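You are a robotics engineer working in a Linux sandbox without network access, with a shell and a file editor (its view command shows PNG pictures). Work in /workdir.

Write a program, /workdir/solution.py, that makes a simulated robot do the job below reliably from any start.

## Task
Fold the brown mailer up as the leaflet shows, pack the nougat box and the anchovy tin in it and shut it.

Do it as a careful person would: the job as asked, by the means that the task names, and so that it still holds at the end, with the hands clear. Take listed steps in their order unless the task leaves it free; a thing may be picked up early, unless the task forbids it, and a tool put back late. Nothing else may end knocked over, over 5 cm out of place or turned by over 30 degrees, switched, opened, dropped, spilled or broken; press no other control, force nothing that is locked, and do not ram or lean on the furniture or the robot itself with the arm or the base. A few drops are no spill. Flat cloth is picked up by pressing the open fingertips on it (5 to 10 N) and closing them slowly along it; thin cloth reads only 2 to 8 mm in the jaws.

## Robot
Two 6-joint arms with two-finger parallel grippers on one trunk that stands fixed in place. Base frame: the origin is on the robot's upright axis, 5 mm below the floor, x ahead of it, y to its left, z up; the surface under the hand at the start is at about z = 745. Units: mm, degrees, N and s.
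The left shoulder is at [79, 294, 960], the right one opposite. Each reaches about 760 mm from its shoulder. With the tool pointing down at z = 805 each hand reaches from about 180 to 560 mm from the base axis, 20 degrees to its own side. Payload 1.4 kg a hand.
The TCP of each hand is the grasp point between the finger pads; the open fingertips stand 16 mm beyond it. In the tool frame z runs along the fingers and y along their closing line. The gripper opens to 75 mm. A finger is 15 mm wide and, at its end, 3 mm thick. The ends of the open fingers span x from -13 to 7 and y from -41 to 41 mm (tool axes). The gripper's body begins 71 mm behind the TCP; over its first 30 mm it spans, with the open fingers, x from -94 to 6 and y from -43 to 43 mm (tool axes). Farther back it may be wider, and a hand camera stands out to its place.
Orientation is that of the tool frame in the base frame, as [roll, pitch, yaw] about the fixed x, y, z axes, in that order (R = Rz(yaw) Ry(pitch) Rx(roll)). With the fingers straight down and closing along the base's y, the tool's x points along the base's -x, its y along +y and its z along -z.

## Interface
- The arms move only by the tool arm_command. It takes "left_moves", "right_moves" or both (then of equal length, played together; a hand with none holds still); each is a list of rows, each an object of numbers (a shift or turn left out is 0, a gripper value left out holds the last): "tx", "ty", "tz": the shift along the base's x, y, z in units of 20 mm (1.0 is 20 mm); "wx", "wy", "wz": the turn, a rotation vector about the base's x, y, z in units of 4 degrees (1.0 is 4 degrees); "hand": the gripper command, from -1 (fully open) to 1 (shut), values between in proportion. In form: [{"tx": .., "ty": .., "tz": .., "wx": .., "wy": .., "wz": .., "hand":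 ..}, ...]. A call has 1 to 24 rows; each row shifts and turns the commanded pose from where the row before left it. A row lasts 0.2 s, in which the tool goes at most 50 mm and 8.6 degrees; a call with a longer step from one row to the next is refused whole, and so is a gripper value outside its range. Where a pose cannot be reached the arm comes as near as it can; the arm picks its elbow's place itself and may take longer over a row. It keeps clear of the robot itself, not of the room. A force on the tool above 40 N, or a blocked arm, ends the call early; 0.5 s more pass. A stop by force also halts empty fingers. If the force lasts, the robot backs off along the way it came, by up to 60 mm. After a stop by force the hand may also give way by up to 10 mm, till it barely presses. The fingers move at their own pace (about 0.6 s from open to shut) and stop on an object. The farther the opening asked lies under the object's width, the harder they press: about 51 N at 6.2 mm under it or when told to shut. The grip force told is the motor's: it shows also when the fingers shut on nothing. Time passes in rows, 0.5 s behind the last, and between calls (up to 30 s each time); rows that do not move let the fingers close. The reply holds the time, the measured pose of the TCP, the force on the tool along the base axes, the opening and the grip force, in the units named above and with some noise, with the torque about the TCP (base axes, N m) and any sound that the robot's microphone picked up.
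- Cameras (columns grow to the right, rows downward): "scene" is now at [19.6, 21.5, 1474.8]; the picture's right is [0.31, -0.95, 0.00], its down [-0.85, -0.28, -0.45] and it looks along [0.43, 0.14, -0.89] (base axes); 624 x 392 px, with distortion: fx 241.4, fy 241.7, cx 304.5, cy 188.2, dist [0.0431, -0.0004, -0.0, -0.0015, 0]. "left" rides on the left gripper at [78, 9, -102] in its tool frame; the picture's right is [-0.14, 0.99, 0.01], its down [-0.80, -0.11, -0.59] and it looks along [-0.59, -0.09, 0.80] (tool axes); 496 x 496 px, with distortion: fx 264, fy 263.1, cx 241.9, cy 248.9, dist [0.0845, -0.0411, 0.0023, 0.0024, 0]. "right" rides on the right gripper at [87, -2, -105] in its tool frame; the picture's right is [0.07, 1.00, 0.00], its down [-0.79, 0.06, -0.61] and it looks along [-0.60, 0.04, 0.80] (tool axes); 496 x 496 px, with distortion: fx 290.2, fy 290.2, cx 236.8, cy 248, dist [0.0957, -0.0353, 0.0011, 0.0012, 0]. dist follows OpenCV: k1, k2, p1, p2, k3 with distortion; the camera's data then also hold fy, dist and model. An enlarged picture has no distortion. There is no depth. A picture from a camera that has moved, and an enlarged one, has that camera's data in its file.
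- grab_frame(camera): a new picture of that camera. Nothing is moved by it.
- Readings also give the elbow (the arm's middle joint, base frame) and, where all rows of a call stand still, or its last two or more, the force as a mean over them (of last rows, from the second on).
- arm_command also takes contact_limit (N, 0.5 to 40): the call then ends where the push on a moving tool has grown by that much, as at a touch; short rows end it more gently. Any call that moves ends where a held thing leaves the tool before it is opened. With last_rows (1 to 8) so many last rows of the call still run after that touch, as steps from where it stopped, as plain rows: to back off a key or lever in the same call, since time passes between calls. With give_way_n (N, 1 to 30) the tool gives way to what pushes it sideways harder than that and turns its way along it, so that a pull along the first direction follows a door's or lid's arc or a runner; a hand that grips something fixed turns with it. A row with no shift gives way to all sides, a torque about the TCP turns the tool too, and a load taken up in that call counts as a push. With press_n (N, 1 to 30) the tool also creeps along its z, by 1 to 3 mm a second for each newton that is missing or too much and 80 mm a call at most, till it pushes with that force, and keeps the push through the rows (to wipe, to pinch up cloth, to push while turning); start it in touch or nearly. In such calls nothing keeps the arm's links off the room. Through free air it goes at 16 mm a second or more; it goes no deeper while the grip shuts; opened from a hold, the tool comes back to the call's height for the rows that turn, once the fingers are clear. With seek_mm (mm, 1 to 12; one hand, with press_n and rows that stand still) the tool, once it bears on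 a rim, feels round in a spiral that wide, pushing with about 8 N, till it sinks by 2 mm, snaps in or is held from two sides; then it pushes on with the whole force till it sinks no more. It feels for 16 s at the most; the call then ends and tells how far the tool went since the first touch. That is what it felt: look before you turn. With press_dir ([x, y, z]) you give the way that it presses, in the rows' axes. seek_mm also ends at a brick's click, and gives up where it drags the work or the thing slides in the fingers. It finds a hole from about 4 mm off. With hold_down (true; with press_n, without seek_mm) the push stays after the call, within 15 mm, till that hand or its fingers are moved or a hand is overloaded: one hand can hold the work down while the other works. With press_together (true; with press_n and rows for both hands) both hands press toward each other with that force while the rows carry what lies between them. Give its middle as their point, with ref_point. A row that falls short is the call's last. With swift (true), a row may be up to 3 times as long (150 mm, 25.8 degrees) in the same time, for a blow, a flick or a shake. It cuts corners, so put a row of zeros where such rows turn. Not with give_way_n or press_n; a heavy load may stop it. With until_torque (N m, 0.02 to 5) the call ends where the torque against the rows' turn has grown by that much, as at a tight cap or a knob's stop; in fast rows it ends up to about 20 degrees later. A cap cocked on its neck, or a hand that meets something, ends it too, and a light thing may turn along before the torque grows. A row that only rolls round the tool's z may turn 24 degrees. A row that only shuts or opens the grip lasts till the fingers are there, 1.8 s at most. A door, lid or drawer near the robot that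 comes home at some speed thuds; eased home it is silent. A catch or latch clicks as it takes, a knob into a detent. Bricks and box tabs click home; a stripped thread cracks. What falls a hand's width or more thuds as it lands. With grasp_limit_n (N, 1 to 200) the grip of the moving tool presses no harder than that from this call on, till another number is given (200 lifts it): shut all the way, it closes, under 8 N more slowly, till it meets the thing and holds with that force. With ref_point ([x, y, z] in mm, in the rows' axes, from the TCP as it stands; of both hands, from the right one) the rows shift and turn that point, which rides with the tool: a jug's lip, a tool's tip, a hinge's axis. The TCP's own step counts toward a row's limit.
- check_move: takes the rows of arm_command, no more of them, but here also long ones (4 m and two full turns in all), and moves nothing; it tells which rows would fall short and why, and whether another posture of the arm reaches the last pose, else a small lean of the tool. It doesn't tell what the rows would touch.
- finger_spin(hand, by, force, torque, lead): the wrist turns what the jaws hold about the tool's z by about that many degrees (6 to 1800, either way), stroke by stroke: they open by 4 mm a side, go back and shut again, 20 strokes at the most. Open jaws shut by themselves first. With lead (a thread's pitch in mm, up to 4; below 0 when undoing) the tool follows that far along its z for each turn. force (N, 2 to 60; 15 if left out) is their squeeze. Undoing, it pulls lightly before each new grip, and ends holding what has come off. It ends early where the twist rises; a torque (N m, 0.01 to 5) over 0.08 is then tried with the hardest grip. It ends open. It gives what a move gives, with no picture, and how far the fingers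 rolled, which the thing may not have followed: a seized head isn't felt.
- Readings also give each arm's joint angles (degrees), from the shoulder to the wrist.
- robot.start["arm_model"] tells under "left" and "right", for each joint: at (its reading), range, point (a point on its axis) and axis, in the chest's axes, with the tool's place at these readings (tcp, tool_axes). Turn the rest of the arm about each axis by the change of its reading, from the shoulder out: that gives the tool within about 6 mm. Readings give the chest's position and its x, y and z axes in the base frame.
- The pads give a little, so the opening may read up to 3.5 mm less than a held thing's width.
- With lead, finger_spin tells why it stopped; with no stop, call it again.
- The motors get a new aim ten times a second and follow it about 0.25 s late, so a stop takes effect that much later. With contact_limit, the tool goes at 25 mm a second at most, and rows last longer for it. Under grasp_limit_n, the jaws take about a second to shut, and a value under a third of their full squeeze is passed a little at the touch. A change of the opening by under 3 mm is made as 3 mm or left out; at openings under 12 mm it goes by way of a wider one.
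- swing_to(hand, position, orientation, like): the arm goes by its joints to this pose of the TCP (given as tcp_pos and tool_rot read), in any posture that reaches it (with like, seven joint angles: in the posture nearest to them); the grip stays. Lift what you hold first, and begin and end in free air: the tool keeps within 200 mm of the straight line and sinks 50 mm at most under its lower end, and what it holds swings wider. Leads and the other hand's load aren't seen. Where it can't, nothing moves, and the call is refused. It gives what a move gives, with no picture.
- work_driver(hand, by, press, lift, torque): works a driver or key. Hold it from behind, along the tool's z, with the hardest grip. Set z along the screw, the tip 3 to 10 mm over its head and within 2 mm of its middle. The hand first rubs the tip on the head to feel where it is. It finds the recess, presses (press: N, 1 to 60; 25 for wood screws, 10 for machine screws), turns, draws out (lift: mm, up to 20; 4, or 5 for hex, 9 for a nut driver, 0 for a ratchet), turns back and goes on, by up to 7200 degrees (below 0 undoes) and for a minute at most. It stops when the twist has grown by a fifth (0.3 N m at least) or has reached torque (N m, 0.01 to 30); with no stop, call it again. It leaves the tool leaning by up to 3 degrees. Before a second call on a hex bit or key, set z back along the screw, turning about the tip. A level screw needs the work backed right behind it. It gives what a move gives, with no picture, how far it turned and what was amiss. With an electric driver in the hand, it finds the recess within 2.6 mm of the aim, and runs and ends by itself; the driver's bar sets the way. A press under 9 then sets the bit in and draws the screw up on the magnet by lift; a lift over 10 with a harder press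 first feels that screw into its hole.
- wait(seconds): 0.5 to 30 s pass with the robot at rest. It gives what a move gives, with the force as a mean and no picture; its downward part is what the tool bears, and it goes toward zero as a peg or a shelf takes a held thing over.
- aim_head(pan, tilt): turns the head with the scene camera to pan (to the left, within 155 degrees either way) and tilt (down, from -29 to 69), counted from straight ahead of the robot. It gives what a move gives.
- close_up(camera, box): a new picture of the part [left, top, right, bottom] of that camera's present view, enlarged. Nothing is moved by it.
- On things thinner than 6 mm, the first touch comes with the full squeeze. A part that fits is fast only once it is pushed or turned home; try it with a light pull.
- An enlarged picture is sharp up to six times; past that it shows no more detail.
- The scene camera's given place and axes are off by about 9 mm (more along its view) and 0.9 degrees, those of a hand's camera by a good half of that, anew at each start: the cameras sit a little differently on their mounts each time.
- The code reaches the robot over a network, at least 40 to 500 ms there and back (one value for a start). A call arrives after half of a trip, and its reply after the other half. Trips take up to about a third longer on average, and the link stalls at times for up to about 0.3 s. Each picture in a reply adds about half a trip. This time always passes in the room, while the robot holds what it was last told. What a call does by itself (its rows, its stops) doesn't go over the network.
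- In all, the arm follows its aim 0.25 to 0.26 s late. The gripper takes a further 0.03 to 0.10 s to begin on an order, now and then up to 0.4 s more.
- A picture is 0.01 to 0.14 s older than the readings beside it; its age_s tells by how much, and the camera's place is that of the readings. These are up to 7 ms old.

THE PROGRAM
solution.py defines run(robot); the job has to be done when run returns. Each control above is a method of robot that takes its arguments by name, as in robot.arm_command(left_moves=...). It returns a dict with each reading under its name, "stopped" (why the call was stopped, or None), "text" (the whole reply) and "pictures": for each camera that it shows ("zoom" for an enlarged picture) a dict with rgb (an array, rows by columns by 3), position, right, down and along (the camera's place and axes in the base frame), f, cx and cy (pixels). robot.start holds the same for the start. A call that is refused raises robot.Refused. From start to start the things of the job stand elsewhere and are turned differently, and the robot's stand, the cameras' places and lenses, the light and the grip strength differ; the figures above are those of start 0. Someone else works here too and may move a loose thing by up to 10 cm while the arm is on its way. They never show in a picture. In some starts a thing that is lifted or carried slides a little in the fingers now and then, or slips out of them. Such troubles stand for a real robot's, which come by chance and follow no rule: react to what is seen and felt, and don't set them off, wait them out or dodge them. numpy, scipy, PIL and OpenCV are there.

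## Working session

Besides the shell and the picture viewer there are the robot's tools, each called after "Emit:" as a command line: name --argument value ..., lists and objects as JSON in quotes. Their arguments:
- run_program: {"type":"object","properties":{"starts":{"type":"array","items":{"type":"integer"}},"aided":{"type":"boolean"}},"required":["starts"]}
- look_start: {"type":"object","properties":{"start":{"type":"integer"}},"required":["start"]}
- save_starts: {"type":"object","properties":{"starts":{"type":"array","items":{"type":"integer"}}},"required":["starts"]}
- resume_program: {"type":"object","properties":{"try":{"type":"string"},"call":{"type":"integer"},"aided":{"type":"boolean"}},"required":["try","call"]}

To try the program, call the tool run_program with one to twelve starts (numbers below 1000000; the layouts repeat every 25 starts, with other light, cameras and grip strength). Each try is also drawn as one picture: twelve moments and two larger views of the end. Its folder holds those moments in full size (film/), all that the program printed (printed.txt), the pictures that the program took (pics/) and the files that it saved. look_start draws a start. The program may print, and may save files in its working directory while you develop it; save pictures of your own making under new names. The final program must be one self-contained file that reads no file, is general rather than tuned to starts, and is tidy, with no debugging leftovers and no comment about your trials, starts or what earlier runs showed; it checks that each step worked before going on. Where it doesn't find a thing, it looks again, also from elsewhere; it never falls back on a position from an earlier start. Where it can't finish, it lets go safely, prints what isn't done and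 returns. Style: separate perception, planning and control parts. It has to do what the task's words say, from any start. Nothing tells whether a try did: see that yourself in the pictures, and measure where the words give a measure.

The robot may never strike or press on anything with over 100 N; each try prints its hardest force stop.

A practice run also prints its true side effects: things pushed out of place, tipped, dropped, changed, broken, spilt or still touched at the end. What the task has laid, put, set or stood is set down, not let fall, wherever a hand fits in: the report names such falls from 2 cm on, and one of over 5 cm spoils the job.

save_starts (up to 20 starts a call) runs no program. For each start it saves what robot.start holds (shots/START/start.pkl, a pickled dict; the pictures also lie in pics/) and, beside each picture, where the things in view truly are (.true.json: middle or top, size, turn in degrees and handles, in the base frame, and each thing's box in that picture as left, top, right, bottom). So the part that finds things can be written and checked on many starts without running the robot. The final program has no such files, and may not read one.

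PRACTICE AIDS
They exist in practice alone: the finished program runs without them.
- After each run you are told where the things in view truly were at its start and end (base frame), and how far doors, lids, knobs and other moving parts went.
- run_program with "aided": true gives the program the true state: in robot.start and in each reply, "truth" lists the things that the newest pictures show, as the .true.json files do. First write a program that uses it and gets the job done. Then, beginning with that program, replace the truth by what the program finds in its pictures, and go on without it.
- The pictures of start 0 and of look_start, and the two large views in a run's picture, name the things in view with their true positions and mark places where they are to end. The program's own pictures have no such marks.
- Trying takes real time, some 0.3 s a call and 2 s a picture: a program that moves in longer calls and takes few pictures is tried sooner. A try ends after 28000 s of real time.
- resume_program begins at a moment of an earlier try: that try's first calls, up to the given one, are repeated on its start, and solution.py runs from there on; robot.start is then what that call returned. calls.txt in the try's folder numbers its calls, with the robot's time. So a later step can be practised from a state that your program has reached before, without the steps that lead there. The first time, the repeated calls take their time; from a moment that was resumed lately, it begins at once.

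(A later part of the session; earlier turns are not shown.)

```bash
cd /workdir && cat src/a_geometry.py
```

```text
"""Folds the brown mailer, packs the nougat box and the anchovy tin in it and shuts it.

Lengths are in mm, angles in degrees, forces in N and torques in N m.
The parts are: geometry and models, perception, planning, control, and the job itself.
"""
import re
from contextlib import suppress
from dataclasses import dataclass, field, replace
from itertools import cycle, product

import cv2
import numpy as np
from scipy import ndimage
from scipy.optimize import least_squares
from scipy.spatial import cKDTree
from scipy.spatial.transform import Rotation

# ======================================================================================
# Geometry and models
# ======================================================================================

X, Y, Z = np.eye(3)
DOWN = np.diag([-1.0, 1.0, -1.0])
SIDE = {"left": 1, "right": -1}
OTHER = {"left": "right", "right": "left"}


def vec(*values):
    return np.array(values, float)


def unit(v):
    return np.asarray(v, float) / np.linalg.norm(v)


def sin(angle):
    return np.sin(np.radians(angle))


def cos(angle):
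    return np.cos(np.radians(angle))


def atan2(y, x):
    return np.degrees(np.arctan2(y, x))


def wrap(angle, period=360):
    return (angle + period / 2) % period - period / 2


def heading(angle):
    return vec(cos(angle), sin(angle), 0)


def rot(vector):
    """The rotation matrix of a rotation vector."""
    return cv2.Rodrigues(np.radians(np.asarray(vector, float)))[0]


def rotvec(matrix):
    return np.degrees(Rotation.from_matrix(matrix).as_rotvec())


def rectangle(length, width):
    return np.array([(x * length / 2, y * width / 2, 0) for x, y in ((1, 1), (-1, 1), (-1, -1), (1, -1))])


def points_along(corners):
    return np.linspace(corners, np.roll(corners, -1, 0), 3, endpoint=False, axis=1).reshape(-1, 3)


def tool_frame(along, closing):
    """The tool's axes for fingers that point along one direction and close along another."""
    return np.column_stack([np.cross(closing, along), closing, along])


# --- The arm: yaw, shoulder, elbow, wrist pitch, wrist swing, roll.

JOINT_LOW = vec(-140, -88, 20, -88, -88, -118)
JOINT_HIGH = vec(140, 118, 175, 88, 88, 118)
JOINT_STIFFNESS = vec(80, 80, 80, 10, 10, 10)  # N m per radian
JOINT_FRICTION = vec(0.36, 1.2, 0.85, 0.65, 0.65, 0.53)  # how far a joint trails its command
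JOINT_SAG = vec(0, 0.2, 0.2, 0, 0, 0)
LINK_FLEX = vec(0.5, 0.45, 0.6, -0.35)  # how far the middle joints give under the arm's weight, unseen by the motors
FINGERTIP = vec(0, 0, 16)  # from the TCP, in tool axes


def shoulder(hand):
    return vec(60, 300 * SIDE[hand], 960)


def arm_chain(hand, q):
    """The TCP's place and axes, and each joint's place and axis."""
    links = ((Z, 0, vec(20, 0, 0)), (Y, 0, vec(0, 0, 264)), (Y, -90, vec(245, 0, 60)),
             (Y, -90, vec(0, 0, -74)), (X, 0, vec(0, 0, 0)), (Z, 0, vec(-44, 0, -166.3)))
    p, R, joints = shoulder(hand), np.eye(3), []
    for angle, (axis, zero, link) in zip(q, links):
        joints.append((p, R @ axis))
        R = R @ rot(axis * (angle + zero))
        p = p + R @ link
    return p, R @ DOWN, joints


def forward(hand, q):
    return arm_chain(hand, q)[:2]


def inverse(hand, p, R):
    wrist = p - R @ vec(44, 0, 166.3) - shoulder(hand)
    yaw = atan2(wrist[1], wrist[0])
    back = rot(-yaw * Z)
    m = back @ R @ DOWN
    pitch, roll = atan2(m[0, 2], m[2, 2]), atan2(m[1, 0], m[1, 1])
    swing = atan2(-m[1, 2], np.hypot(m[1, 0], m[1, 1]))
    out, _, up = back @ wrist + rot(pitch * Y) @ vec(0, 0, 74) - vec(20, 0, 0)
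    upper, fore = 264, np.hypot(245, 60)
    bend = np.degrees(np.arccos(np.clip((out**2 + up**2 - upper**2 - fore**2) / (2 * upper * fore), -1, 1)))
    lift = atan2(out, up) - atan2(fore * sin(bend), upper + fore * cos(bend))
    elbow = bend + atan2(60, 245)
    return vec(yaw, lift, elbow, pitch + 180 - lift - elbow, swing, roll)


def jacobian(hand, q):
    """Its transpose turns a force and torque at the fingertips into joint torques."""
    p, R, joints = arm_chain(hand, q)
    tip = p + R @ FINGERTIP
    return np.array([np.r_[np.cross(axis, tip - at) / 1000, axis] for at, axis in joints]).T


def hand_bulges(hand, q):
    """The middles of balls, about 35 mm in radius, round the wrist's motor and the corners of the gripper's body."""
    p, R, joints = arm_chain(hand, q)
    wrist, swing_axis = joints[4]
    return np.vstack([wrist + 75 * swing_axis, p + vec((-65, -35, -70), (-65, 35, -70), (70, 0, -114)) @ R.T])


def clear_of_trunk(hand, p, R):
    """Whether the wrist and the hand's camera keep off the platform and the column that carry the arm."""
    wrist, camera = p + vec((-44, 0, -166), (75, 0, -111)) @ R.T
    gaps = [np.linalg.norm(np.maximum(vec(x, abs(y), z) - (162, 430, 848), 0)) for x, y, z in (wrist, camera)]
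    return gaps[0] > 58 and gaps[1] > 42 and np.linalg.norm((camera - shoulder(hand))[:2]) > 80


@dataclass
class ArmModel:
    """Where the fingertips truly are for given motor readings."""
    hand: str
    offsets: np.ndarray = field(default_factory=lambda: np.zeros(6))
    shift: np.ndarray = field(default_factory=lambda: np.zeros(3))
    flex: np.ndarray = field(default_factory=lambda: np.zeros(4))  # beyond the usual
    mount: np.ndarray = field(default_factory=lambda: np.zeros(6))  # of the hand's camera

    def joint_error(self, q):
        pitch = q[1] + q[2] + q[3]
        wrist = sin(pitch) * (74 + 90 * cos(q[4]))
        fore = 479 * sin(q[1] + q[2] - 13.8) + wrist
        weight = vec((792 * sin(q[1]) + fore) / 1000, fore / 500, wrist / 160, cos(pitch) * sin(q[4]))
        return self.offsets + np.r_[0, (LINK_FLEX + self.flex) * weight, 0]

    def pose(self, q):
        p, R = forward(self.hand, q + self.joint_error(q))
        return p + self.shift + R @ FINGERTIP, R

    def joints(self, p, R, margin=1.5):
        """The readings that put the fingertips there, or None if that is out of reach."""
        tcp = p - self.shift - R @ FINGERTIP
        true = inverse(self.hand, tcp, R)
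        q = true - self.offsets
        for _ in range(2):
            q = true - self.joint_error(q)
        within = np.all(q > JOINT_LOW + margin) and np.all(q < JOINT_HIGH - margin) and clear_of_trunk(self.hand, tcp - 3 * margin * X, R)
        return q if within and np.linalg.norm(self.pose(q)[0] - p) < 1 else None


# --- The mailer. In the flat blank x runs along the box and y toward the lid.

CARD = 3.0


@dataclass
class Panel:
    parent: str
    crease: np.ndarray  # a point on the crease that joins it to its parent
    outward: np.ndarray
    outline: np.ndarray

    def __post_init__(self):
        self.axis = np.cross(self.outward, Z)


def mailer_panels():
    def panel(parent, crease, outward, outline, mirror=(1, 1)):
        flip = vec(*mirror, 1)
        points = np.array([(x, y, 0.0) for x, y in outline]) * flip
        return Panel(parent, vec(*crease, 0) * flip, outward * flip, points[::mirror[0] * mirror[1]])

    def both_x(half):
        return half + [(-x, y) for x, y in reversed(half) if x]

    def both_y(half):
        return half + [(x, -y) for x, y in reversed(half)]

    notch = [(11 * cos(a), 115 - 11 * sin(a)) for a in (0, 30, 60, 90)]
    corner = [(53.1 + 24 * cos(a), 250.3 + 24 * sin(a)) for a in (0, 22.5, 45, 67.5, 90)]
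    ear = [(90, 57.2), (136, 57.2), (139, 61), (139, 97.3), (115, 111.1), (90, 113.2)]
    wing = [(81.7, 117.9), (89.7, 119.2), (96, 121.8), (107, 128.8), (116, 137.7), (124, 147.9),
            (133.2, 162), (133.2, 195.1), (81.7, 212.5)]
    inner = both_y([(161, -51), (219, -48.3), (219, -38.5), (221.7, -37.2), (221.7, -20), (219, -18.2)])
    panels = {
        "base": panel(None, (0, 0), Y, both_x([(93.2, -54), (93.2, 54)])),
        "front wall": panel("base", (0, 54), Y, both_x([(90, 54), (90, 115)] + notch), (1, -1)),
        "back wall": panel("base", (0, 54), Y, both_x([(90, 54), (90, 115)])),
        "lid": panel("back wall", (0, 115), Y, both_x([(81.7, 115), (81.7, 219.7)])),
        "tuck": panel("lid", (0, 219.7), Y, both_x([(77.1, 219.7)] + corner)),
    }
    for side in SIDE:
        mirror = (-SIDE[side], 1)
        panels.update({
            f"{side} front ear": panel("front wall", (90, 85), X, ear, (mirror[0], -1)),
            f"{side} back ear": panel("back wall", (90, 85), X, ear, mirror),
            f"{side} outer wall": panel("base", (93.2, 0), X, both_y([(93.2, -55.3), (154.3, -55.3)]), mirror),
            f"{side} wall top": panel(f"{side} outer wall", (154.3, 0), X, both_y([(154.3, -51.2), (161, -51)]), mirror),
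            f"{side} inner wall": panel(f"{side} wall top", (161, 0), X, inner, mirror),
            f"{side} lid wing": panel("lid", (81.7, 165), X, wing, mirror),
        })
    return panels


PANELS = mailer_panels()
CREASES = list(PANELS)[1:]
LEAST_ANGLE = {name: -90 if name == "lid" or "ear" in name else -30 if name == "tuck" else 0 for name in CREASES}


def carried_by(crease):
    """The panels that turn with a crease."""
    return [crease] + [name for child in CREASES if PANELS[child].parent == crease for name in carried_by(child)]


@dataclass
class Mailer:
    """The middle of the base panel, its turn on the table and the angle of every crease."""
    centre: np.ndarray
    yaw: float
    angles: dict = field(default_factory=lambda: dict.fromkeys(CREASES, 0.0))

    @property
    def axes(self):
        return rot(self.yaw * Z)

    @property
    def spread(self):
        """Whether its sides still lie flat."""
        return self.angles["right outer wall"] < 30

    def at(self, *point):
        return self.centre + self.axes @ point

    def folded(self, angles):
        return replace(self, angles={**self.angles, **angles})

    def toward(self, other, share):
        return Mailer(self.centre + share * (other.centre - self.centre), self.yaw + share * wrap(other.yaw - self.yaw),
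                      {name: angle + share * (other.angles[name] - angle) for name, angle in self.angles.items()})

    def placements(self):
        """The turn and shift that take each panel from the flat blank to where it is."""
        placed = {"base": (self.axes, self.centre)}
        for name in CREASES:
            panel = PANELS[name]
            R, t = placed[panel.parent]
            turned = R @ rot(panel.axis * self.angles[name])
            placed[name] = turned, t + (R - turned) @ panel.crease
        return placed

    def placement(self, name):
        return self.placements()[name]

    def outlines(self):
        return [PANELS[name].outline @ R.T + t for name, (R, t) in self.placements().items()]


# --- The goods

@dataclass
class Ware:
    """A kind of packet, known by the coloured marks and the label on its top."""
    size: tuple
    label: tuple
    marks: list
    hue: tuple  # weights of red, green and blue under which the marks stand out from table and card
    variation: float  # of its size


WARES = {"nougat box": Ware((135, 50, 17), (134, 36), [rectangle(135, 7) + y * Y for y in (-21.5, 21.5)], (1.5, -3, 1.5), 0.02),
         "anchovy tin": Ware((99, 46, 20), (81, 32), [rectangle(81, 32)], (-1.3, 0, 1.3), 0.12)}


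@dataclass
class Packet:
    name: str
    foot: np.ndarray  # the middle of its underside
    yaw: float

    @property
    def rim(self):
        return points_along(self.foot + rectangle(*WARES[self.name].size[:2]) @ rot(self.yaw * Z).T)
```

```bash
cd /workdir && cat src/b_perception.py
```

```text
# ======================================================================================
# Perception
# ======================================================================================

def blur(image, sigma):
    return cv2.GaussianBlur(image, (0, 0), sigma)


def sample(image, pixels):
    pixels = np.float32(pixels)
    return cv2.remap(image, pixels[..., 0], pixels[..., 1], cv2.INTER_LINEAR)


def fill(image, polygons, value):
    for polygon in polygons:
        cv2.fillPoly(image, [np.int32(np.clip(polygon, -4000, 4000) * 16)], value, shift=4)
    return image


def grow(mask, radius):
    return cv2.dilate(np.uint8(mask), cv2.getStructuringElement(cv2.MORPH_ELLIPSE, (2 * radius + 1,) * 2)) > 0


def tint(rgb, first, second):
    """How much stronger one colour is than another, whatever the brightness."""
    return np.log((rgb[..., first] + 8) / (rgb[..., second] + 8))


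@dataclass
class View:
    """A picture without distortion, and the camera's place and axes."""
    rgb: np.ndarray
    K: np.ndarray
    p: np.ndarray
    R: np.ndarray

    @classmethod
    def of(cls, picture):
        K = np.array([[picture["f"], 0, picture["cx"]], [0, picture.get("fy", picture["f"]), picture["cy"]], [0, 0, 1]])
        rgb = np.float32(picture["rgb"])
        if "dist" in picture:
            rgb = cv2.undistort(rgb, K, vec(*picture["dist"]))
        axes = np.column_stack([picture[key] for key in ("right", "down", "along")])
        return cls(rgb, K, vec(*picture["position"]), Rotation.from_matrix(axes).as_matrix())

    def remounted(self, mount):
        """The same picture with the camera shifted and turned in its own axes."""
        return replace(self, p=self.p + self.R @ mount[:3], R=self.R @ rot(mount[3:]))

    def on_arm(self, model, q):
        """A hand camera's picture with the camera where the arm's model puts it."""
        (p0, R0), (tip, R) = forward(model.hand, q), model.pose(q)
        return replace(self, p=tip + R @ ((self.p - p0) @ R0 - FINGERTIP), R=R @ R0.T @ self.R).remounted(model.mount)

    def mount_of(self, other):
        return np.r_[(other.p - self.p) @ self.R, rotvec(self.R.T @ other.R)]

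    def project(self, points):
        rays = (points - self.p) @ self.R @ self.K.T
        return rays[..., :2] / np.maximum(rays[..., 2:], 1e-3)

    def on_level(self, height):
        """The point at this height that each pixel sees."""
        v, u = np.indices(self.rgb.shape[:2])
        rays = np.dstack([u, v, np.ones_like(u)]) @ (self.R @ np.linalg.inv(self.K)).T
        return self.p + rays * (height - self.p[2]) / np.minimum(rays[..., 2:], -0.01)

    def shows(self, pixels, margin=4):
        return np.all((pixels > margin) & (pixels < vec(*self.rgb.shape[1::-1]) - 1 - margin), axis=-1)


@dataclass
class Grid:
    """A raster on a level plane. Its columns run along x and its rows along y."""
    centre: np.ndarray
    extent: tuple
    cell: float

    def __post_init__(self):
        x, y = (np.arange(-int(side / 2 / self.cell), int(side / 2 / self.cell) + 1) * self.cell for side in self.extent)
        self.points = self.centre + x[None, :, None] * X + y[:, None, None] * Y

    def pixels(self, points):
        return (points - self.points[0, 0])[..., :2] / self.cell

    def mask(self, polygons):
        return fill(np.zeros(self.points.shape[:2], np.uint8), map(self.pixels, polygons), 1) > 0

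    def picture(self, view, image=None):
        return sample(view.rgb if image is None else image, view.project(self.points))


# --- Finding things by shape and colour

def match_shape(grid, image, shape, rim, yaws, allowed=True):
    """The contrast, place and turn at which a shape is most above the rim round it."""
    size = 2 * (max(np.linalg.norm(polygon, axis=1).max() for polygon in shape) + rim + grid.cell)
    stamp, best = Grid(np.zeros(3), (size, size), grid.cell), (-np.inf,)
    for yaw in yaws:
        inside = stamp.mask([polygon @ rot(yaw * Z).T for polygon in shape])
        around = grow(inside, int(round(rim / grid.cell))) & ~inside
        contrast = allowed * cv2.filter2D(image, -1, np.float32(inside / inside.sum() - around / around.sum()))
        index = np.unravel_index(contrast.argmax(), contrast.shape)
        if contrast[index] > best[0]:
            best = (contrast[index], grid.points[index], yaw)
    return best


def find_blank(view, height):
    grid = Grid(vec(480, 0, height), (900, 1400), 5)
    contrast, centre, yaw = match_shape(grid, tint(grid.picture(view), 0, 2), [panel.outline for panel in PANELS.values()],
                                        20, range(-180, 180, 4))
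    return Mailer(centre, yaw) if contrast > 0.15 else None


def find_packet(view, name, around, extent, cell, where=lambda points: True):
    """Looks for a packet that stands at the height of a point and within some extent round it."""
    ware = WARES[name]
    grid = Grid(around + ware.size[2] * Z, extent, cell)
    allowed = view.shows(view.project(grid.points), 10) & where(grid.points)
    image = np.log(grid.picture(view) + 8) @ np.float32(ware.hue)
    image = np.tanh(np.maximum(image - np.median(image[allowed]) - 0.05, 0) / 0.4)
    yaw = match_shape(grid, image, ware.marks, 5, range(0, 180, 4), allowed)[2]
    contrast, top, yaw = match_shape(grid, image, ware.marks, 5, range(yaw - 3, yaw + 4), allowed)
    find_packet.contrast = contrast
    if contrast < 0.5 / cell:
        return None
    for _ in range(2):
        top, yaw = fit_label(view, ware, top, yaw)
    return Packet(name, top - ware.size[2] * Z, yaw)


def packet_candidates(view, name, table):
    """The few places on the table that look most like a packet."""
    def where(points):
        return np.all([table.support(points) > -10] + [np.linalg.norm(points - other.foot, axis=-1) > 90 for other in found], axis=0)

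    found = []
    while len(found) < 3 and (packet := find_packet(view, name, table.grid.centre, (700, 1400), 2.5, where)):
        found.append(packet)
        yield packet


def fit_label(view, ware, top, yaw):
    """Shifts and turns a packet a little, till its own sides and its label's lie on edges in the picture."""
    patch, shifts = Grid(np.zeros(3), (190, 100), 0.5), np.arange(-20, 20.1, 0.5)
    scales = 1 + ware.variation * np.linspace(-1, 1, 25)[:, None]

    def fit(turn):
        R = rot(turn * Z)
        colour = blur(np.log(sample(view.rgb, view.project(top + patch.points @ R.T)) + 25), 1.2)
        strength, shift = 0, np.zeros(3)
        for axis in (0, 1):
            steps = np.tanh(np.linalg.norm(np.gradient(colour, axis=1 - axis), axis=2) / 0.3)
            within = abs(patch.points[..., 1 - axis]) < ware.label[1 - axis] / 2
            profile = (steps * within).sum(axis=axis) / within.sum(axis=axis)
            places = np.unique(patch.points[..., axis])
            sides = np.outer((-0.5, 0.5), (ware.label[axis], ware.size[axis])).reshape(4, 1, 1) * scales
            weights = np.where(sides * unit((top - view.p)[:2]).dot(R[:2, axis]) < -0.5 * abs(sides), 0.4, 1)  # the near end may be hidden
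            fits = (weights * np.log(np.interp(shifts + sides, places, profile) + 0.05)).sum(axis=0).max(axis=0)
            strength, shift[axis] = strength + fits.max(), shifts[fits.argmax()]
        return strength, top + R @ shift, turn

    return max(map(fit, yaw + np.arange(-2, 3)), key=lambda result: result[0])[1:]


class Table:
    """The speckled top: how far it reaches, and what stands on it or beside it."""

    def __init__(self, views, mailer):
        self.height = mailer.centre[2] - CARD / 2
        self.grid = grid = Grid(vec(470, 0, self.height), (780, 1400), 5)
        speckle, brown = np.zeros((2, *grid.points.shape[:2]), np.float32)
        for view in views:
            light = view.rgb.mean(axis=2)
            shown = view.shows(view.project(grid.points))
            speckle[shown] = grid.picture(view, ndimage.median_filter(blur(abs(blur(light, 1) - blur(light, 2.5)), 1), 13))[shown]
            brown[shown] = grid.picture(view, tint(blur(view.rgb, 2), 0, 2))[shown]
        blank = grow(grid.mask(mailer.outlines()), 3)
        ring = grow(blank, 6) & ~blank
        level = speckle / np.median(speckle[ring])
        bare = (level > 0.5) & (level < 2.3) & (abs(brown - np.median(brown[ring])) < 0.13)
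        parts, _ = ndimage.label(grow(~grow(~(bare | blank), 4), 4))
        self.open = parts == np.bincount(parts[blank]).argmax()
        hull = cv2.convexHull(np.argwhere(grow(~grow(~self.open | blank, 3), 3))[:, ::-1].astype(np.int32))
        self.top = fill(np.zeros(blank.shape, np.uint8), [hull], 1) > 0
        self.depth = self.signed_distance(self.top)
        spots = grid.points[self.open]
        self.backward = min(map(heading, range(-45, 46)), key=lambda direction: np.ptp(spots @ direction))
        self.back = max(spots @ self.backward)
        self.clear_of([])

    def signed_distance(self, mask):
        return self.grid.cell * np.float32(ndimage.distance_transform_edt(mask) - ndimage.distance_transform_edt(~mask))

    def clear_of(self, packets):
        """Takes all that is not open table, save these packets and the air in front of the table, for an obstacle."""
        self.open |= grow(self.grid.mask([packet.rim for packet in packets]), 5)
        in_front = np.cumsum(self.depth > 40, axis=1) == 0
        in_front &= ~in_front[:, -1:] & (self.grid.points[..., 0] > 110)
        self.distance = self.signed_distance(~grow(~grow(self.open | in_front, 6), 6))

    def lookup(self, image, points):
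        return ndimage.map_coordinates(image, self.grid.pixels(np.atleast_2d(points)).T[::-1], order=1, mode="nearest").T

    def support(self, points):
        """How far points lie inside the table's edge."""
        return self.lookup(self.depth, points)

    def room(self, points):
        """How far points lie from the nearest obstacle."""
        return self.lookup(self.distance, points)

    def headroom(self, points):
        """The same for points in the air. The leaflet leans away, but a sill juts out over the table's back edge."""
        return np.minimum(self.room(points) + 0.45 * (points[..., 2] - self.height), self.back - points @ self.backward - 30)


# --- The mailer's edges in a picture

class Blank:
    """Points along the panels' outlines, and a raster that tells which panel lies where."""
    grid = Grid(vec(0, 80, 0), (470, 420), 0.5)

    def __init__(self):
        self.labels = np.full(self.grid.points.shape[:2], -1, np.int32)
        rows = []
        for index, panel in enumerate(PANELS.values()):
            self.labels[self.grid.mask([panel.outline])] = index
            for a, b in zip(panel.outline, np.roll(panel.outline, -1, 0)):
                count = int(np.linalg.norm(b - a) / 4.5)
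                rows += [(index, a + (i + 0.5) / count * (b - a), np.cross(unit(b - a), Z)) for i in range(count)]
        self.panel, self.point, self.normal = map(np.array, zip(*rows))
        neighbour = self.label_at(self.point + 0.8 * self.normal)
        self.crease = np.where(neighbour < 0, 0, np.maximum(neighbour, self.panel))  # 0 for a cut edge
        self.carries = np.array([[name in carried_by(crease) for crease in CREASES] for name in PANELS])

    def label_at(self, points):
        x, y = np.moveaxis(np.clip(self.grid.pixels(points) + 0.5, 0, vec(*self.labels.shape[::-1]) - 1).astype(int), -1, 0)
        return self.labels[y, x]


BLANK = Blank()
PLATFORM_SHADE = 215  # up to this x the robot's own platform hides the table from the head


@dataclass
class Edges:
    """Points on the mailer's visible edges."""
    panel: np.ndarray
    point: np.ndarray
    pixel: np.ndarray
    across: np.ndarray  # the direction across the edge in the picture, away from the panel
    gain: np.ndarray  # pixels in that direction for each mm along x, y and z
    length: np.ndarray
    fluted: np.ndarray  # the cut through the card's flutes is seen
    outer: np.ndarray  # there is no card beyond it

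    @property
    def share(self):
        """The lengths, shared out where several edges fall on one line in the picture."""
        pairs = cKDTree(self.pixel).query_pairs(9, output_type="ndarray")
        i, j = np.r_[pairs, pairs[:, ::-1]].T
        apart = self.pixel[j] - self.pixel[i]
        near = (1 - np.linalg.norm(apart, axis=1) / 9) * np.exp(-(np.sum(apart * self.across[i], axis=1) / 4.5) ** 2)
        return self.length / np.maximum(1, (self.length + np.bincount(i, near * self.length[j], len(self.length))) / 9)


class CardPicture:
    """What a view shows of brown card, and how well a state of the mailer fits that."""

    def __init__(self, view, mailer, table=None):
        self.view = view
        rgb = blur(view.rgb, 1.0)
        brown = tint(blur(rgb, 1.5), 0, 2)
        near = grow(self.silhouette(mailer), 30) & (rgb.max(axis=2) > 30)
        split = brown[near].mean()
        for _ in range(4):
            split = (np.median(brown[near & (brown <= split)]) + np.median(brown[near & (brown >= split)])) / 2
        grey = np.median(rgb[near & (brown <= split)], axis=0)
        warmth = rgb[..., 0] - rgb[..., 2] * grey[0] / grey[2]
        warmth /= np.median(warmth[near & (brown >= split)])
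        light = blur(view.rgb[..., 0] + view.rgb[..., 1], 0.6)
        zigzag = np.sqrt(np.maximum(cv2.cornerMinEigenVal(light / np.median(light[near & (brown >= split)]), 3), 0))
        self.card, self.screened = np.float32(brown > split - 0.05), np.zeros_like(brown)
        if table:
            below = view.on_level(table.height)
            self.card[(table.support(below) < 0) | (table.room(below) < 0)] = 0.5
            self.screened[below[..., 0] < PLATFORM_SHADE] = 1
        on_card = np.clip(4 * blur(warmth, 2), 0, 1)
        shading = np.gradient(np.log(blur(light, 0.9) + 40))[::-1]
        self.features = [*np.gradient(warmth)[::-1], *(on_card * feature for feature in (*shading, blur(zigzag, 1.2)))]

    def silhouette(self, mailer):
        outlines = [self.view.project(outline) for outline in mailer.outlines()]
        return fill(np.zeros(self.view.rgb.shape[:2], np.uint8), outlines, 1)

    def edges(self, mailer, silhouette=None):
        view, own = self.view, BLANK.panel
        R, t = map(np.array, zip(*mailer.placements().values()))
        middle = np.einsum("nij,nj->ni", R[own], BLANK.point) + t[own]
        outward = np.einsum("nij,nj->ni", R[own], BLANK.normal)
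        sight = (view.p - middle) / np.linalg.norm(view.p - middle, axis=1, keepdims=True)
        face = np.sign(np.sum(R[own, :, 2] * sight, axis=1))
        bend = face * vec(0, *(mailer.angles[name] for name in CREASES))[BLANK.crease]
        cut_seen = (BLANK.crease == 0) * np.sum(outward * sight, axis=1)
        fluted = (cut_seen > 0.55) & (abs(BLANK.normal[:, 1]) > 0.8)
        lit_cut = (cut_seen > 0) * np.clip(1.5 * outward[:, 2], 0, 1)
        point = middle + CARD / 2 * ((face * np.where(fluted, 0, 1 - 2 * lit_cut))[:, None] * R[own, :, 2]
                                     - np.clip(bend / 90, -0.7, 1)[:, None] * outward)
        pixel = view.project(point)
        along = view.project(point + np.cross(R[own, :, 2], outward)) - pixel
        length = np.linalg.norm(along, axis=1) + 1e-9
        across = along[:, ::-1] * (1, -1) / length[:, None]
        across *= np.sign(np.sum(across * (view.project(point + outward) - pixel), axis=1))[:, None]
        rows = view.K @ view.R.T
        gain = (across @ rows[:2] - np.sum(across * pixel, axis=1)[:, None] * rows[2]) / ((point - view.p) @ rows[2])[:, None]

        eye, local = (view.p - t)[:, None] @ R, (point + 4 * sight - t[:, None]) @ R
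        index, hidden = np.arange(len(R))[:, None], np.zeros(len(own), bool)
        for level in (-CARD / 2, CARD / 2):
            share = (eye[..., 2] - level) / (eye[..., 2] - local[..., 2] + 1e-9)
            hit = BLANK.label_at(eye + share[..., None] * (local - eye)) == index
            hidden |= np.any(hit & (share > 0) & (share < 1) & (index != own), axis=0)
        keep = ~hidden & view.shows(pixel) & ((BLANK.crease == 0) | (abs(bend) > 35))
        silhouette = self.silhouette(mailer) if silhouette is None else silhouette
        beyond = sample(silhouette, pixel[:, None] + vec(3.5, 6)[:, None] * across[:, None])
        slit = (BLANK.crease == 0) & (abs(BLANK.point[:, 1]) < 58) & (abs(BLANK.point[:, 1]) > 55) & beyond.any(axis=1)
        keep &= (fluted | ~slit) & (sample(self.screened, pixel[None])[0] == 0)
        return Edges(*(a[keep] for a in (own, point, pixel, across, gain, 4.5 * length, fluted, ~beyond.any(axis=1))))

    def response(self, edges, offsets):
        """How much the picture looks like each edge, at these offsets across it. A clear edge gives 1 or more."""
        pixels = edges.pixel[:, None] + offsets[:, None] * edges.across[:, None]
        values = np.dstack([sample(feature, pixels) for feature in self.features])
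        drop = -np.sum(values[..., :2] * edges.across[:, None], axis=2)
        step = abs(np.sum(values[..., 2:4] * edges.across[:, None], axis=2))
        return np.where(edges.fluted[:, None], values[..., 4] / 0.07, np.where(edges.outer[:, None], drop / 0.1, step / 0.06))

    def locate(self, edges, reach):
        """The offset of the best match for each edge, and a weight for it."""
        offsets = np.arange(-reach - 1, reach + 1.1, 0.5)
        response = self.response(edges, offsets)
        best = np.argmax(response * (1 - 0.5 * (offsets / (reach + 1)) ** 2), axis=1)
        inner = np.clip(best, 1, len(offsets) - 2)
        a, b, c = (response[np.arange(len(best)), inner + i] for i in (-1, 0, 1))
        fraction = np.clip(0.25 * (a - c) / np.minimum(a - 2 * b + c, -1e-6), -0.7, 0.7)
        return offsets[inner] + fraction, (best == inner) * np.clip(1.5 * b - 0.5, 0, 1) * np.where(edges.outer | edges.fluted, 1, 0.3)

    def support(self, edges):
        return np.clip(self.response(edges, vec(-1.4, 0, 1.4)).max(axis=1), 0, 1)

    def score(self, mailer):
        """The length of the edges that the picture bears out, and the card that the silhouette covers."""
        silhouette = self.silhouette(mailer)
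        edges = self.edges(mailer, silhouette)
        covered = cv2.countNonZero(silhouette) * (2 * cv2.mean(self.card, silhouette)[0] - 1)
        return np.sum(edges.share * (self.support(edges) - 0.6)) + covered / 12


def robust_step(slopes, offsets, weights, scale, spreads, errors):
    """The step that best explains the offsets, without straying from a guess by many times its spread."""
    step = np.zeros(len(spreads))
    for narrowing in (4, 2, 1, 1, 1):
        trust = weights / ((narrowing * scale) ** 2 + (offsets - slopes @ step) ** 2) / 10
        information = slopes.T @ (trust[:, None] * slopes)
        step = np.linalg.solve(information + np.diag(spreads ** -2.0), slopes.T @ (trust * offsets) - errors / spreads ** 2)
    return step, information


def locate_camera(view, mailer, reaches=(40, 30, 20, 12, 7, 4, 2, 2)):
    """The view with the camera where the mailer's edges put it, how well they fix it, and the share that fits."""
    picture = CardPicture(view, mailer)
    for reach in reaches:
        now, edges = picture.view, picture.edges(mailer)
        slopes = -np.c_[edges.gain @ now.R, np.radians(np.cross(edges.point - now.p, edges.gain)) @ now.R]
        step, information = robust_step(slopes, *picture.locate(edges, reach), reach / 6, np.repeat([30.0, 4.0], 3), view.mount_of(now))
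        picture.view = now.remounted(step)
    return picture.view, information, picture.support(picture.edges(mailer)).mean()


def refine(picture, guess, locked=()):
    """Moves the mailer and its creases onto the edges in the pictures."""
    def values(mailer):
        return vec(*mailer.centre[:2], mailer.yaw, *(mailer.angles[name] for name in CREASES))

    mailer = guess
    spreads = vec(20, 20, 10, *(0.01 if name in locked else 8 for name in CREASES))
    for reach in (10, 6, 4, 2.5, 2):
        placed, edges = mailer.placements(), picture.edges(mailer)
        axes = np.array([placed[name][0] @ PANELS[name].axis for name in CREASES])
        hinges = np.array([placed[name][0] @ PANELS[name].crease + placed[name][1] for name in CREASES])
        moment = np.radians(np.cross(edges.point - mailer.centre, edges.gain))
        folds = moment @ axes.T + edges.gain @ np.radians(np.cross(hinges - mailer.centre, axes)).T
        slopes = np.c_[edges.gain[:, :2], moment[:, 2], folds * BLANK.carries[edges.panel]]
        step, _ = robust_step(slopes, *picture.locate(edges, reach), reach / 5, spreads, values(mailer) - values(guess))
        x, y, yaw, *angles = values(mailer) + step
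        mailer = Mailer(vec(x, y, guess.centre[2]), yaw, {name: max(angle, LEAST_ANGLE[name]) for name, angle in zip(CREASES, angles)})
    return mailer


def slid_onto_card(picture, guess):
    """The guess, slid and turned over the table to where its silhouette best covers the card."""
    view, fits = picture.view, []
    card = cv2.resize(picture.card, None, fx=0.25, fy=0.25, interpolation=cv2.INTER_AREA)
    card = cv2.copyMakeBorder(card, 36, 36, 36, 36, cv2.BORDER_CONSTANT, value=0.5)
    slopes = (view.project(guess.centre + [X, Y]) - view.project(guess.centre)).T
    for turn in range(-40, 41, 4):
        turned = replace(guess, yaw=guess.yaw + turn)
        inside = picture.silhouette(turned)[2::4, 2::4]
        _, fit, _, place = cv2.minMaxLoc(cv2.matchTemplate(card - 0.5, np.float32(2.0 * inside - grow(inside, 4)), cv2.TM_CCORR))
        fits.append((fit, replace(turned, centre=guess.centre + vec(*np.linalg.solve(slopes, 4 * (vec(*place) - 36)), 0))))
    return max(fits, key=lambda pair: pair[0])[1]


def other_folds(mailer, crease):
    """Series of states with one crease at other angles. In the second the next panel keeps its direction."""
    following = [name for name in CREASES if PANELS[name].parent == crease and PANELS[name].axis @ PANELS[crease].axis > 0.9]
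    for counter in [[]] + [following] * len(following):
        total = sum(mailer.angles[name] for name in [crease] + counter)
        states = [mailer.folded({crease: angle, **{name: max(total - angle, LEAST_ANGLE[name]) for name in counter}})
                  for angle in range(LEAST_ANGLE[crease], 150, 4)]
        yield [state for state in states if np.vstack(state.outlines())[:, 2].min() > mailer.centre[2] - 12]


def track(picture, guesses, moved=(), locked=()):
    """The state of the mailer that best fits the picture, and the share of its edges that are borne out."""
    def merit(mailer):
        return picture.score(mailer) - min(sum(abs(mailer.angles[name] - guess.angles[name]) for name in CREASES) for guess in guesses) / 2

    best = max((refine(picture, start, locked) for guess in guesses for start in (guess, slid_onto_card(picture, guess))), key=merit)
    for _ in range(3):
        before = merit(best)
        for index, crease in enumerate(CREASES):
            edges = picture.edges(best)
            own = BLANK.carries[edges.panel, index]
            doubtful = np.sum((edges.length * (0.75 - picture.support(edges)))[own]) > 0
            if crease in moved or doubtful and crease not in locked:
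                starts = [max(states, key=merit) for states in other_folds(best, crease) if states]
                best = max([best] + [refine(picture, start, locked) for start in starts], key=merit)
        if merit(best) < before + 15:
            break
    edges = picture.edges(best)
    return best, np.average(picture.support(edges), weights=edges.length)


# --- Calibration

def calibrate(model, sightings, blank):
    """The arm's model that best explains its camera's pictures of the flat blank, and each picture's misfit."""
    spreads = np.repeat([3, 20, 0.3, 6, 0.6], [6, 3, 4, 3, 3])
    slack = np.diag(np.repeat([1.0, 0.2], 3) ** 2)
    fixes = []
    for view, q in sightings:
        located, information, support = locate_camera(view.on_arm(model, q), blank)
        if support > 0.45:
            covariance = np.linalg.inv(information + 1e-6 * np.eye(6)) + slack
            fixes.append((view, q, located, np.linalg.inv(np.linalg.cholesky(covariance))))

    def model_of(x):
        return ArmModel(model.hand, *np.split(x * spreads, (6, 9, 13)))

    def errors(x):
        trial = model_of(x)
        return np.concatenate([x] + [weigh @ located.mount_of(view.on_arm(trial, q)) for view, q, located, weigh in fixes])

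    fit = least_squares(errors, np.r_[model.offsets, model.shift, model.flex, model.mount] / spreads, loss="soft_l1", f_scale=2, max_nfev=10)
    return model_of(fit.x), np.sqrt(np.mean(fit.fun[len(spreads):].reshape(-1, 6) ** 2, axis=1))


class Eyes:
    """Takes pictures and gives them the cameras' true places."""

    def __init__(self, body):
        self.body, self.mount, self.frame = body, np.zeros(6), None

    def aim(self, pan=5, tilt=62):
        self.body.call("aim_head", pan=pan, tilt=tilt)

    def whole(self):
        self.frame = View.of(self.body.call("grab_frame", camera="scene")["pictures"]["scene"])
        return self.frame.remounted(self.mount)

    def zoom(self, points, margin=30):
        pixels = self.frame.remounted(self.mount).project(np.reshape(points, (-1, 1, 3)) + rectangle(2 * margin, 2 * margin))
        size = vec(*self.frame.rgb.shape[1::-1])
        box = np.r_[np.clip(pixels.min(axis=(0, 1)), 0, size - 40), np.clip(pixels.max(axis=(0, 1)), 40, size)]
        return View.of(self.body.call("close_up", camera="scene", box=box.tolist())["pictures"]["zoom"]).remounted(self.mount)

    def sighting(self, arm):
        self.body.wait(0.5)
        return View.of(self.body.call("grab_frame", camera=arm.hand)["pictures"][arm.hand]), arm.joints

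    def from_hand(self, arm):
        view, q = self.sighting(arm)
        return view.on_arm(arm.model, q)

    def level_on(self, guess):
        """Corrects the head camera's tilt by the flat blank. Gives the blank's place, or None if it doesn't fit."""
        view = self.zoom(np.vstack(guess.outlines()))
        located, _, support = locate_camera(view, guess)
        if support < 0.7:
            return None
        turn = rotvec(view.R @ located.R.T)[2]
        self.mount = self.frame.mount_of(replace(view, R=rot(turn * Z) @ located.R))
        return Mailer(view.p + rot(turn * Z) @ (guess.centre - located.p), guess.yaw + turn)
```

```bash
cd /workdir && cat src/c_planning.py; ls runs | tail -12; cat runs/069_start75/printed.txt | tail -20; ls runs/069_start75
```

```text
# ======================================================================================
# Planning
# ======================================================================================

class Trouble(Exception):
    """A step could not be done or did not work."""


@dataclass
class Way:
    """A waypoint of the point midway between the fingertips. What is None stays as it was."""
    p: np.ndarray = None
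    R: np.ndarray = None
    force: np.ndarray = None  # what the hand is to exert there
    torque: np.ndarray = None
    width: float = None
    speed: float = 25  # mm a row
    turn: float = 6  # degrees a row
    rows: int = 1
    by_joints: bool = False

    def back(self, distance, **changes):
        return replace(self, p=self.p - distance * self.R[:, 2], **changes)

    def above(self, height, **changes):
        return replace(self, p=self.p + height * Z, **changes)


SLACK = dict(force=np.zeros(3), torque=np.zeros(3))
READY = {"left": vec(290, 350, 950), "right": vec(290, -240, 950)}

WALLS_UP = {"front wall": 90, "back wall": 87, "lid": -44}
HALF_ROLLED = {"outer wall": 52, "wall top": 50, "inner wall": 60}
AJAR = {"lid": 52, "tuck": 68}
ROLLED = {"outer wall": 90, "wall top": 81, "inner wall": 98, "front ear": 90, "back ear": 90}


def on_side(side, angles):
    return {f"{side} {name}": angle for name, angle in angles.items()}


def tilted(hand, lean=0, pitch=0, yaw=0):
    """The tool's axes with the wrist leant to the hand's own side and pitched toward the robot."""
    return rot(-SIDE[hand] * lean * X) @ rot(-pitch * Y) @ rot(SIDE[hand] * yaw * Z) @ DOWN


def viewpoints(hand, blank):
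    """Poses like those of the work, from which the hand's camera sees the blank."""
    for lean, pitch, yaw, distance in ((0, 0, 0, 330), (15, 15, 0, 330), (35, 15, 0, 290), (55, 22, 0, 330), (50, 15, -20, 400),
                                       (20, 28, 0, 300), (0, 30, 0, 300), (-12, 12, -20, 230), (0, 5, -50, 210),
                                       (20, 10, 40, 230), (25, 5, 75, 260), (5, 22, 75, 230)):
        R = tilted(hand, lean, pitch, yaw)
        tip = blank.at(0, 40, 0) + 50 * SIDE[hand] * Y - R @ (vec(82, 0, -120) + distance * unit(vec(-0.25, 0, 1)))
        yield Way(vec(np.clip(tip[0], 290, 410), max(tip[1], -240), tip[2]), R, width=0)


def shortfall(values, least):
    return np.maximum(0, least - values)


class Stations:
    """Where the mailer is to stand for each part of the work."""

    SIDES_REACH = ((221, 132, 63), (226, 158, 167), (430, 55, 131), (304, 135, 363))  # the right hand's outermost places there

    def __init__(self, table, blank):
        def best(xs, ys, yaw, cost):
            places = np.array([(x, y, blank.centre[2]) for x in xs for y in ys])
            return Mailer(places[np.argmin(cost(places))], yaw)

        def cramped(places, yaws, angles={}):
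            points = np.vstack([outline for yaw in yaws for outline in Mailer(np.zeros(3), yaw).folded(angles).outlines()])
            return shortfall(table.room(places[:, None] + points).min(axis=1), 35) + shortfall(table.support(places), 100)

        def detour(places, *stops):
            return 0.1 * np.linalg.norm(places[:, :2] - np.mean(stops, axis=0)[:2], axis=1)

        self.walls = best(range(405, 486, 10), range(50, 161, 10), -3, lambda places: (
            cramped(places, (-8, 2)) + shortfall(table.support(places + 274 * Y), 50)
            + shortfall(560 - 0.8 * places[:, 1], places[:, 0]) + detour(places, (405, 80))))
        self.turning = best(range(335, 506, 10), range(50, 181, 10), -3, lambda places: (
            cramped(places, np.linspace(wrap(blank.yaw), 0, 30)) + detour(places, self.walls.centre)))
        self.sides = best(range(395, 461, 5), range(0, 56, 5), -90, lambda places: (
            shortfall(table.support(places), 95) + detour(places, (410, 0.3 * blank.centre[1]))
            + 0.5 * shortfall(table.headroom(places[:, None] + self.SIDES_REACH @ rot(90 * Z)).min(axis=1), 60)))
        self.pivot = best(range(340, 471, 10), range(20, 201, 10), -45, lambda places: (
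            cramped(places, range(-90, 1, 6), WALLS_UP) + detour(places, self.walls.centre, self.sides.centre)))
        self.packing = best(range(410, 451, 5), (10,), 0, lambda places: shortfall(table.support(places), 85) + 0.1 * places[:, 0])

    def route(self, mailer, goal):
        """The stages from one station to another. With its sides still spread, the mailer turns where there is room."""
        sweeping = mailer.spread and abs(wrap(goal.yaw - mailer.yaw)) > 25
        return [replace(self.pivot, yaw=yaw) for yaw in (mailer.yaw, goal.yaw) if sweeping] + [goal]


def workspace(table, blank, stations):
    """The distance of each cell of the table from what the mailer and the low parts of the hands will sweep."""
    def stages(*route):
        return [first.toward(last, t) for first, last in zip(route, route[1:]) for t in np.linspace(0, 1, 20)]

    turning, walls, sides = stations.turning, stations.walls, stations.sides
    swept = [outline for stage in stages(blank, replace(turning, yaw=blank.yaw), turning, walls) for outline in stage.outlines()]
    swept += [stage.centre + rectangle(450, 150) @ stage.axes.T for stage in stages(walls, *stations.route(walls, sides))]
    swept += [walls.at(-60, 50, 0) + rectangle(210, 640), sides.at(0, -45, 0) + rectangle(200, 750), sides.centre + rectangle(300, 500),
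              stations.packing.centre + rectangle(240, 480)]
    return table.signed_distance(~table.grid.mask(swept))


def parking_places(table, room, packet, others):
    """Places for a packet, from the one that is best out of the way."""
    feet = table.grid.points[::3, ::3].reshape(-1, 3)
    places = []
    for yaw in range(0, 180, 30):
        rim = feet[:, None] + Packet(packet.name, np.zeros(3), yaw).rim
        cost = (shortfall(table.lookup(room, rim).min(axis=1), 35) + 3 * shortfall(table.support(rim).min(axis=1), 25)
                + 3 * shortfall(table.room(rim).min(axis=1), 30) + 0.03 * np.linalg.norm(feet - packet.foot, axis=1)
                + 0.03 * abs(wrap(yaw - packet.yaw, 180))
                + sum(3 * shortfall(np.linalg.norm(feet - other.foot, axis=1), 160) for other in others))
        places += [(cost[i], Packet(packet.name, feet[i], yaw)) for i in np.flatnonzero(cost < 90)]
    return [place for _, place in sorted(places, key=lambda pair: pair[0])]


def packed_place(mailer, name):
    """The packets go one on the other in the middle of the box, where the lid's wings and tuck pass them."""
    beneath = list(WARES.values())[:list(WARES).index(name)]
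    return Packet(name, mailer.at(0, 0, CARD / 2 + sum(ware.size[2] for ware in beneath)), mailer.yaw)


DRAG_SPOTS = [(0, 240), (0, 180)] + [(side * x, y) for side in (-1, 1) for x, y in ((114, -82), (130, 0), (185, 0), (114, 82), (105, 170))]


def drag_paths(models, table, blank, goal):
    """For each hand, a path for the fingertips on a small panel of the blank, or None if no such pair is in reach."""
    shares = np.linspace(0, 1, 3 + int(abs(wrap(goal.yaw - blank.yaw)) / 4 + np.linalg.norm(goal.centre - blank.centre) / 12))
    paths = [np.array([blank.toward(goal, t).at(*spot, CARD / 2) for t in shares]) for spot in DRAG_SPOTS]
    paths = [np.vstack([path, path[-1] + 10 * unit(path[-1] - path[-2])]) for path in paths if table.support(path).min() > 25]

    def options(model):
        for path in paths:
            for lean, pitch in ((18, 20), (18, 10), (28, 26), (12, 0)):
                R = tilted(model.hand, lean, pitch)
                joints = [model.joints(p, R, 6) for p in path[[0, len(path) // 2, -1]]]
                if all(q is not None and headroom(model, table, q) > 15 for q in joints):
                    yield path, R
                    break

    def worth(pair):
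        (left, _), (right, _) = pair
        return -abs((left - right)[:, 1].min() - 240) - shortfall(table.support(np.vstack([left, right])).min(), 70) * 3

    pairs = [(left, right) for left, right in product(*map(options, models)) if (left[0] - right[0])[:, 1].min() > 140]
    return [[Way(p, R, 4 * unit(onward) - 7 * Z, width=0, rows=2) for p, onward in zip(path, np.gradient(path, axis=0))]
            for path, R in max(pairs, key=worth)] if pairs else None


def headroom(model, table, q):
    """How far the bulky parts of a hand keep from what stands round the table."""
    return table.headroom(hand_bulges(model.hand, q) + model.shift).min() - 35


@dataclass
class Grasp:
    """A hold across a packet's long sides."""
    hand: str
    pitch: float
    yaws: list  # roughly, the tool's turn at each place where it takes or leaves the packet

    def way(self, packet, stage, **details):
        yaw = self.yaws[stage] + wrap(packet.yaw - self.yaws[stage], 180)
        return self.holding(packet.foot, yaw, **details)

    def holding(self, foot, yaw, **details):
        return Way(foot + 4.5 * Z, rot(yaw * Z) @ rot(-self.pitch * Y) @ DOWN, **details)

    def route(self, start, end, obstacles):
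        """The straight way from one place to another, no higher than the points of the obstacles demand."""
        feet, yaws = np.linspace(start.foot, end.foot, 25), np.linspace(*wrap(vec(*self.yaws)), 25)
        for foot, yaw in zip(feet, yaws):
            beneath = np.all(abs((obstacles - foot) @ rot(yaw * Z))[:, :2] < (95, 58), axis=1)
            foot[2] = max([foot[2] + 8, *obstacles[beneath, 2]]) + 22
        feet[:, 2] = ndimage.maximum_filter1d(feet[:, 2], 5)
        return [self.holding(foot, yaw, speed=18) for foot, yaw in zip(feet, yaws)]


def choose_grasp(models, table, start, end):
    """How easily a packet is reached at both places, and with which hand and hold."""
    def ease(model, pitch, yaw, packet):
        way = Grasp(model.hand, pitch, [yaw]).way(packet, 0)
        q, above = model.joints(way.p, way.R), model.joints(way.p + 45 * Z, way.R)
        if q is None or above is None:
            return -np.inf
        return min(12, *np.ravel([q, above] - JOINT_LOW), *np.ravel(JOINT_HIGH - [q, above])) - shortfall(headroom(model, table, q), 25) / 3

    options = []
    for model in models:
        for pitch in (15, 22, 29, 8, 0):
            best = [max((ease(model, pitch, yaw, packet) + cos(yaw), yaw) for yaw in (packet.yaw, packet.yaw + 180)) for packet in (start, end)]
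            options.append((min(best)[0] - abs(pitch - 15) / 10, Grasp(model.hand, pitch, [yaw for _, yaw in best])))
    return max(options, key=lambda pair: pair[0])


@dataclass
class Grip:
    """A hold on a panel's two faces: where the fingertips lie and point in the flat blank."""
    panel: str
    point: tuple
    direction: float
    face: int  # 1 if the tool's y points out of the panel's inner face, else -1

    def way(self, mailer, **details):
        R, t = mailer.placement(self.panel)
        return Way(R @ vec(*self.point, 0) + t, R @ tool_frame(heading(self.direction), self.face * Z), **details)

    def path(self, first, last, start=np.zeros(3), force=np.zeros(3)):
        """Carries the panel from one state of the mailer to another while the force changes evenly."""
        turns = [wrap(last.yaw - first.yaw)] + [last.angles[name] - angle for name, angle in first.angles.items()]
        count = int(max(np.linalg.norm(last.centre - first.centre) / 3, *map(abs, turns)) / 5) + 1
        return [self.way(first.toward(last, t), force=start + t * (force - start)) for t in np.arange(1, count + 1) / count]


@dataclass
class Push:
    """A fingertip that turns a panel about its crease by pushing on its outer face."""
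    hinge: np.ndarray
    axis: np.ndarray
    lever: np.ndarray  # from the hinge to the fingertip while the panel lies flat

    @classmethod
    def on(cls, mailer, name, point):
        panel = PANELS[name]
        R, t = mailer.placement(panel.parent)
        tip = vec(*point, -CARD / 2 - 2.5)
        hinge = panel.crease + panel.axis * ((tip - panel.crease) @ panel.axis)
        return cls(R @ hinge + t, R @ panel.axis, R @ (tip - hinge))

    def at(self, angle, stretch=1.0):
        return self.hinge + rot(self.axis * angle) @ self.lever * stretch

    def onward(self, angle):
        return unit(np.cross(self.axis, self.at(angle) - self.hinge))

    def frame(self, angle):
        """The directions along the arc, away from the hinge and along the crease."""
        return np.column_stack([self.onward(angle), unit(self.at(angle) - self.hinge), self.axis])

    def lag(self, p, angle):
        now = self.angle_of(p)
        return (self.at(now) - p) @ self.frame(now) + np.radians(angle - now) * np.linalg.norm(self.lever) * X

    def angle_of(self, p):
        return 90 + atan2((p - self.hinge) @ self.onward(90), (p - self.hinge) @ self.onward(0))


@dataclass
class Span:
    """Open jaws across a flat flap: one finger presses behind its crease, the other takes its edge."""
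    pivot: np.ndarray
    outward: np.ndarray
    upright: np.ndarray
    depth: float

    @classmethod
    def across(cls, mailer, name, along=0.0):
        panel = PANELS[name]
        outward = mailer.axes @ panel.outward
        closing = outward * np.sign(outward[1])
        pivot = mailer.at(*(panel.crease - 7 * panel.outward + along * panel.axis + CARD / 2 * Z))
        return cls(pivot, outward, rot(-10 * closing) @ tool_frame(-Z, closing), max((panel.outline - panel.crease) @ panel.outward))

    def way(self, lean, opening, press=0.0, edge_press=0.0, **details):
        turn = rot(np.cross(self.outward, Z) * lean)
        half = turn @ self.outward * opening / 2
        return Way(self.pivot + half, turn @ self.upright, force=-(press + edge_press) * Z,
                   torque=np.cross(half / 1000, (press - edge_press) * Z), **details)

    def swing(self, first, last, opening, press, step=4.5):
        return [self.way(lean, opening, press) for lean in np.linspace(first, last, int(abs(last - first) / step) + 2)[1:]]


068_start57
068_start60
068_start62
068_start66
069_start75
069_start77
069_start83
069_start84
069_start85
069_start86
069_start89
069_start90
calls.txt
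film
film.png
log.pkl
out.txt
pics
printed.txt
solution.py
```

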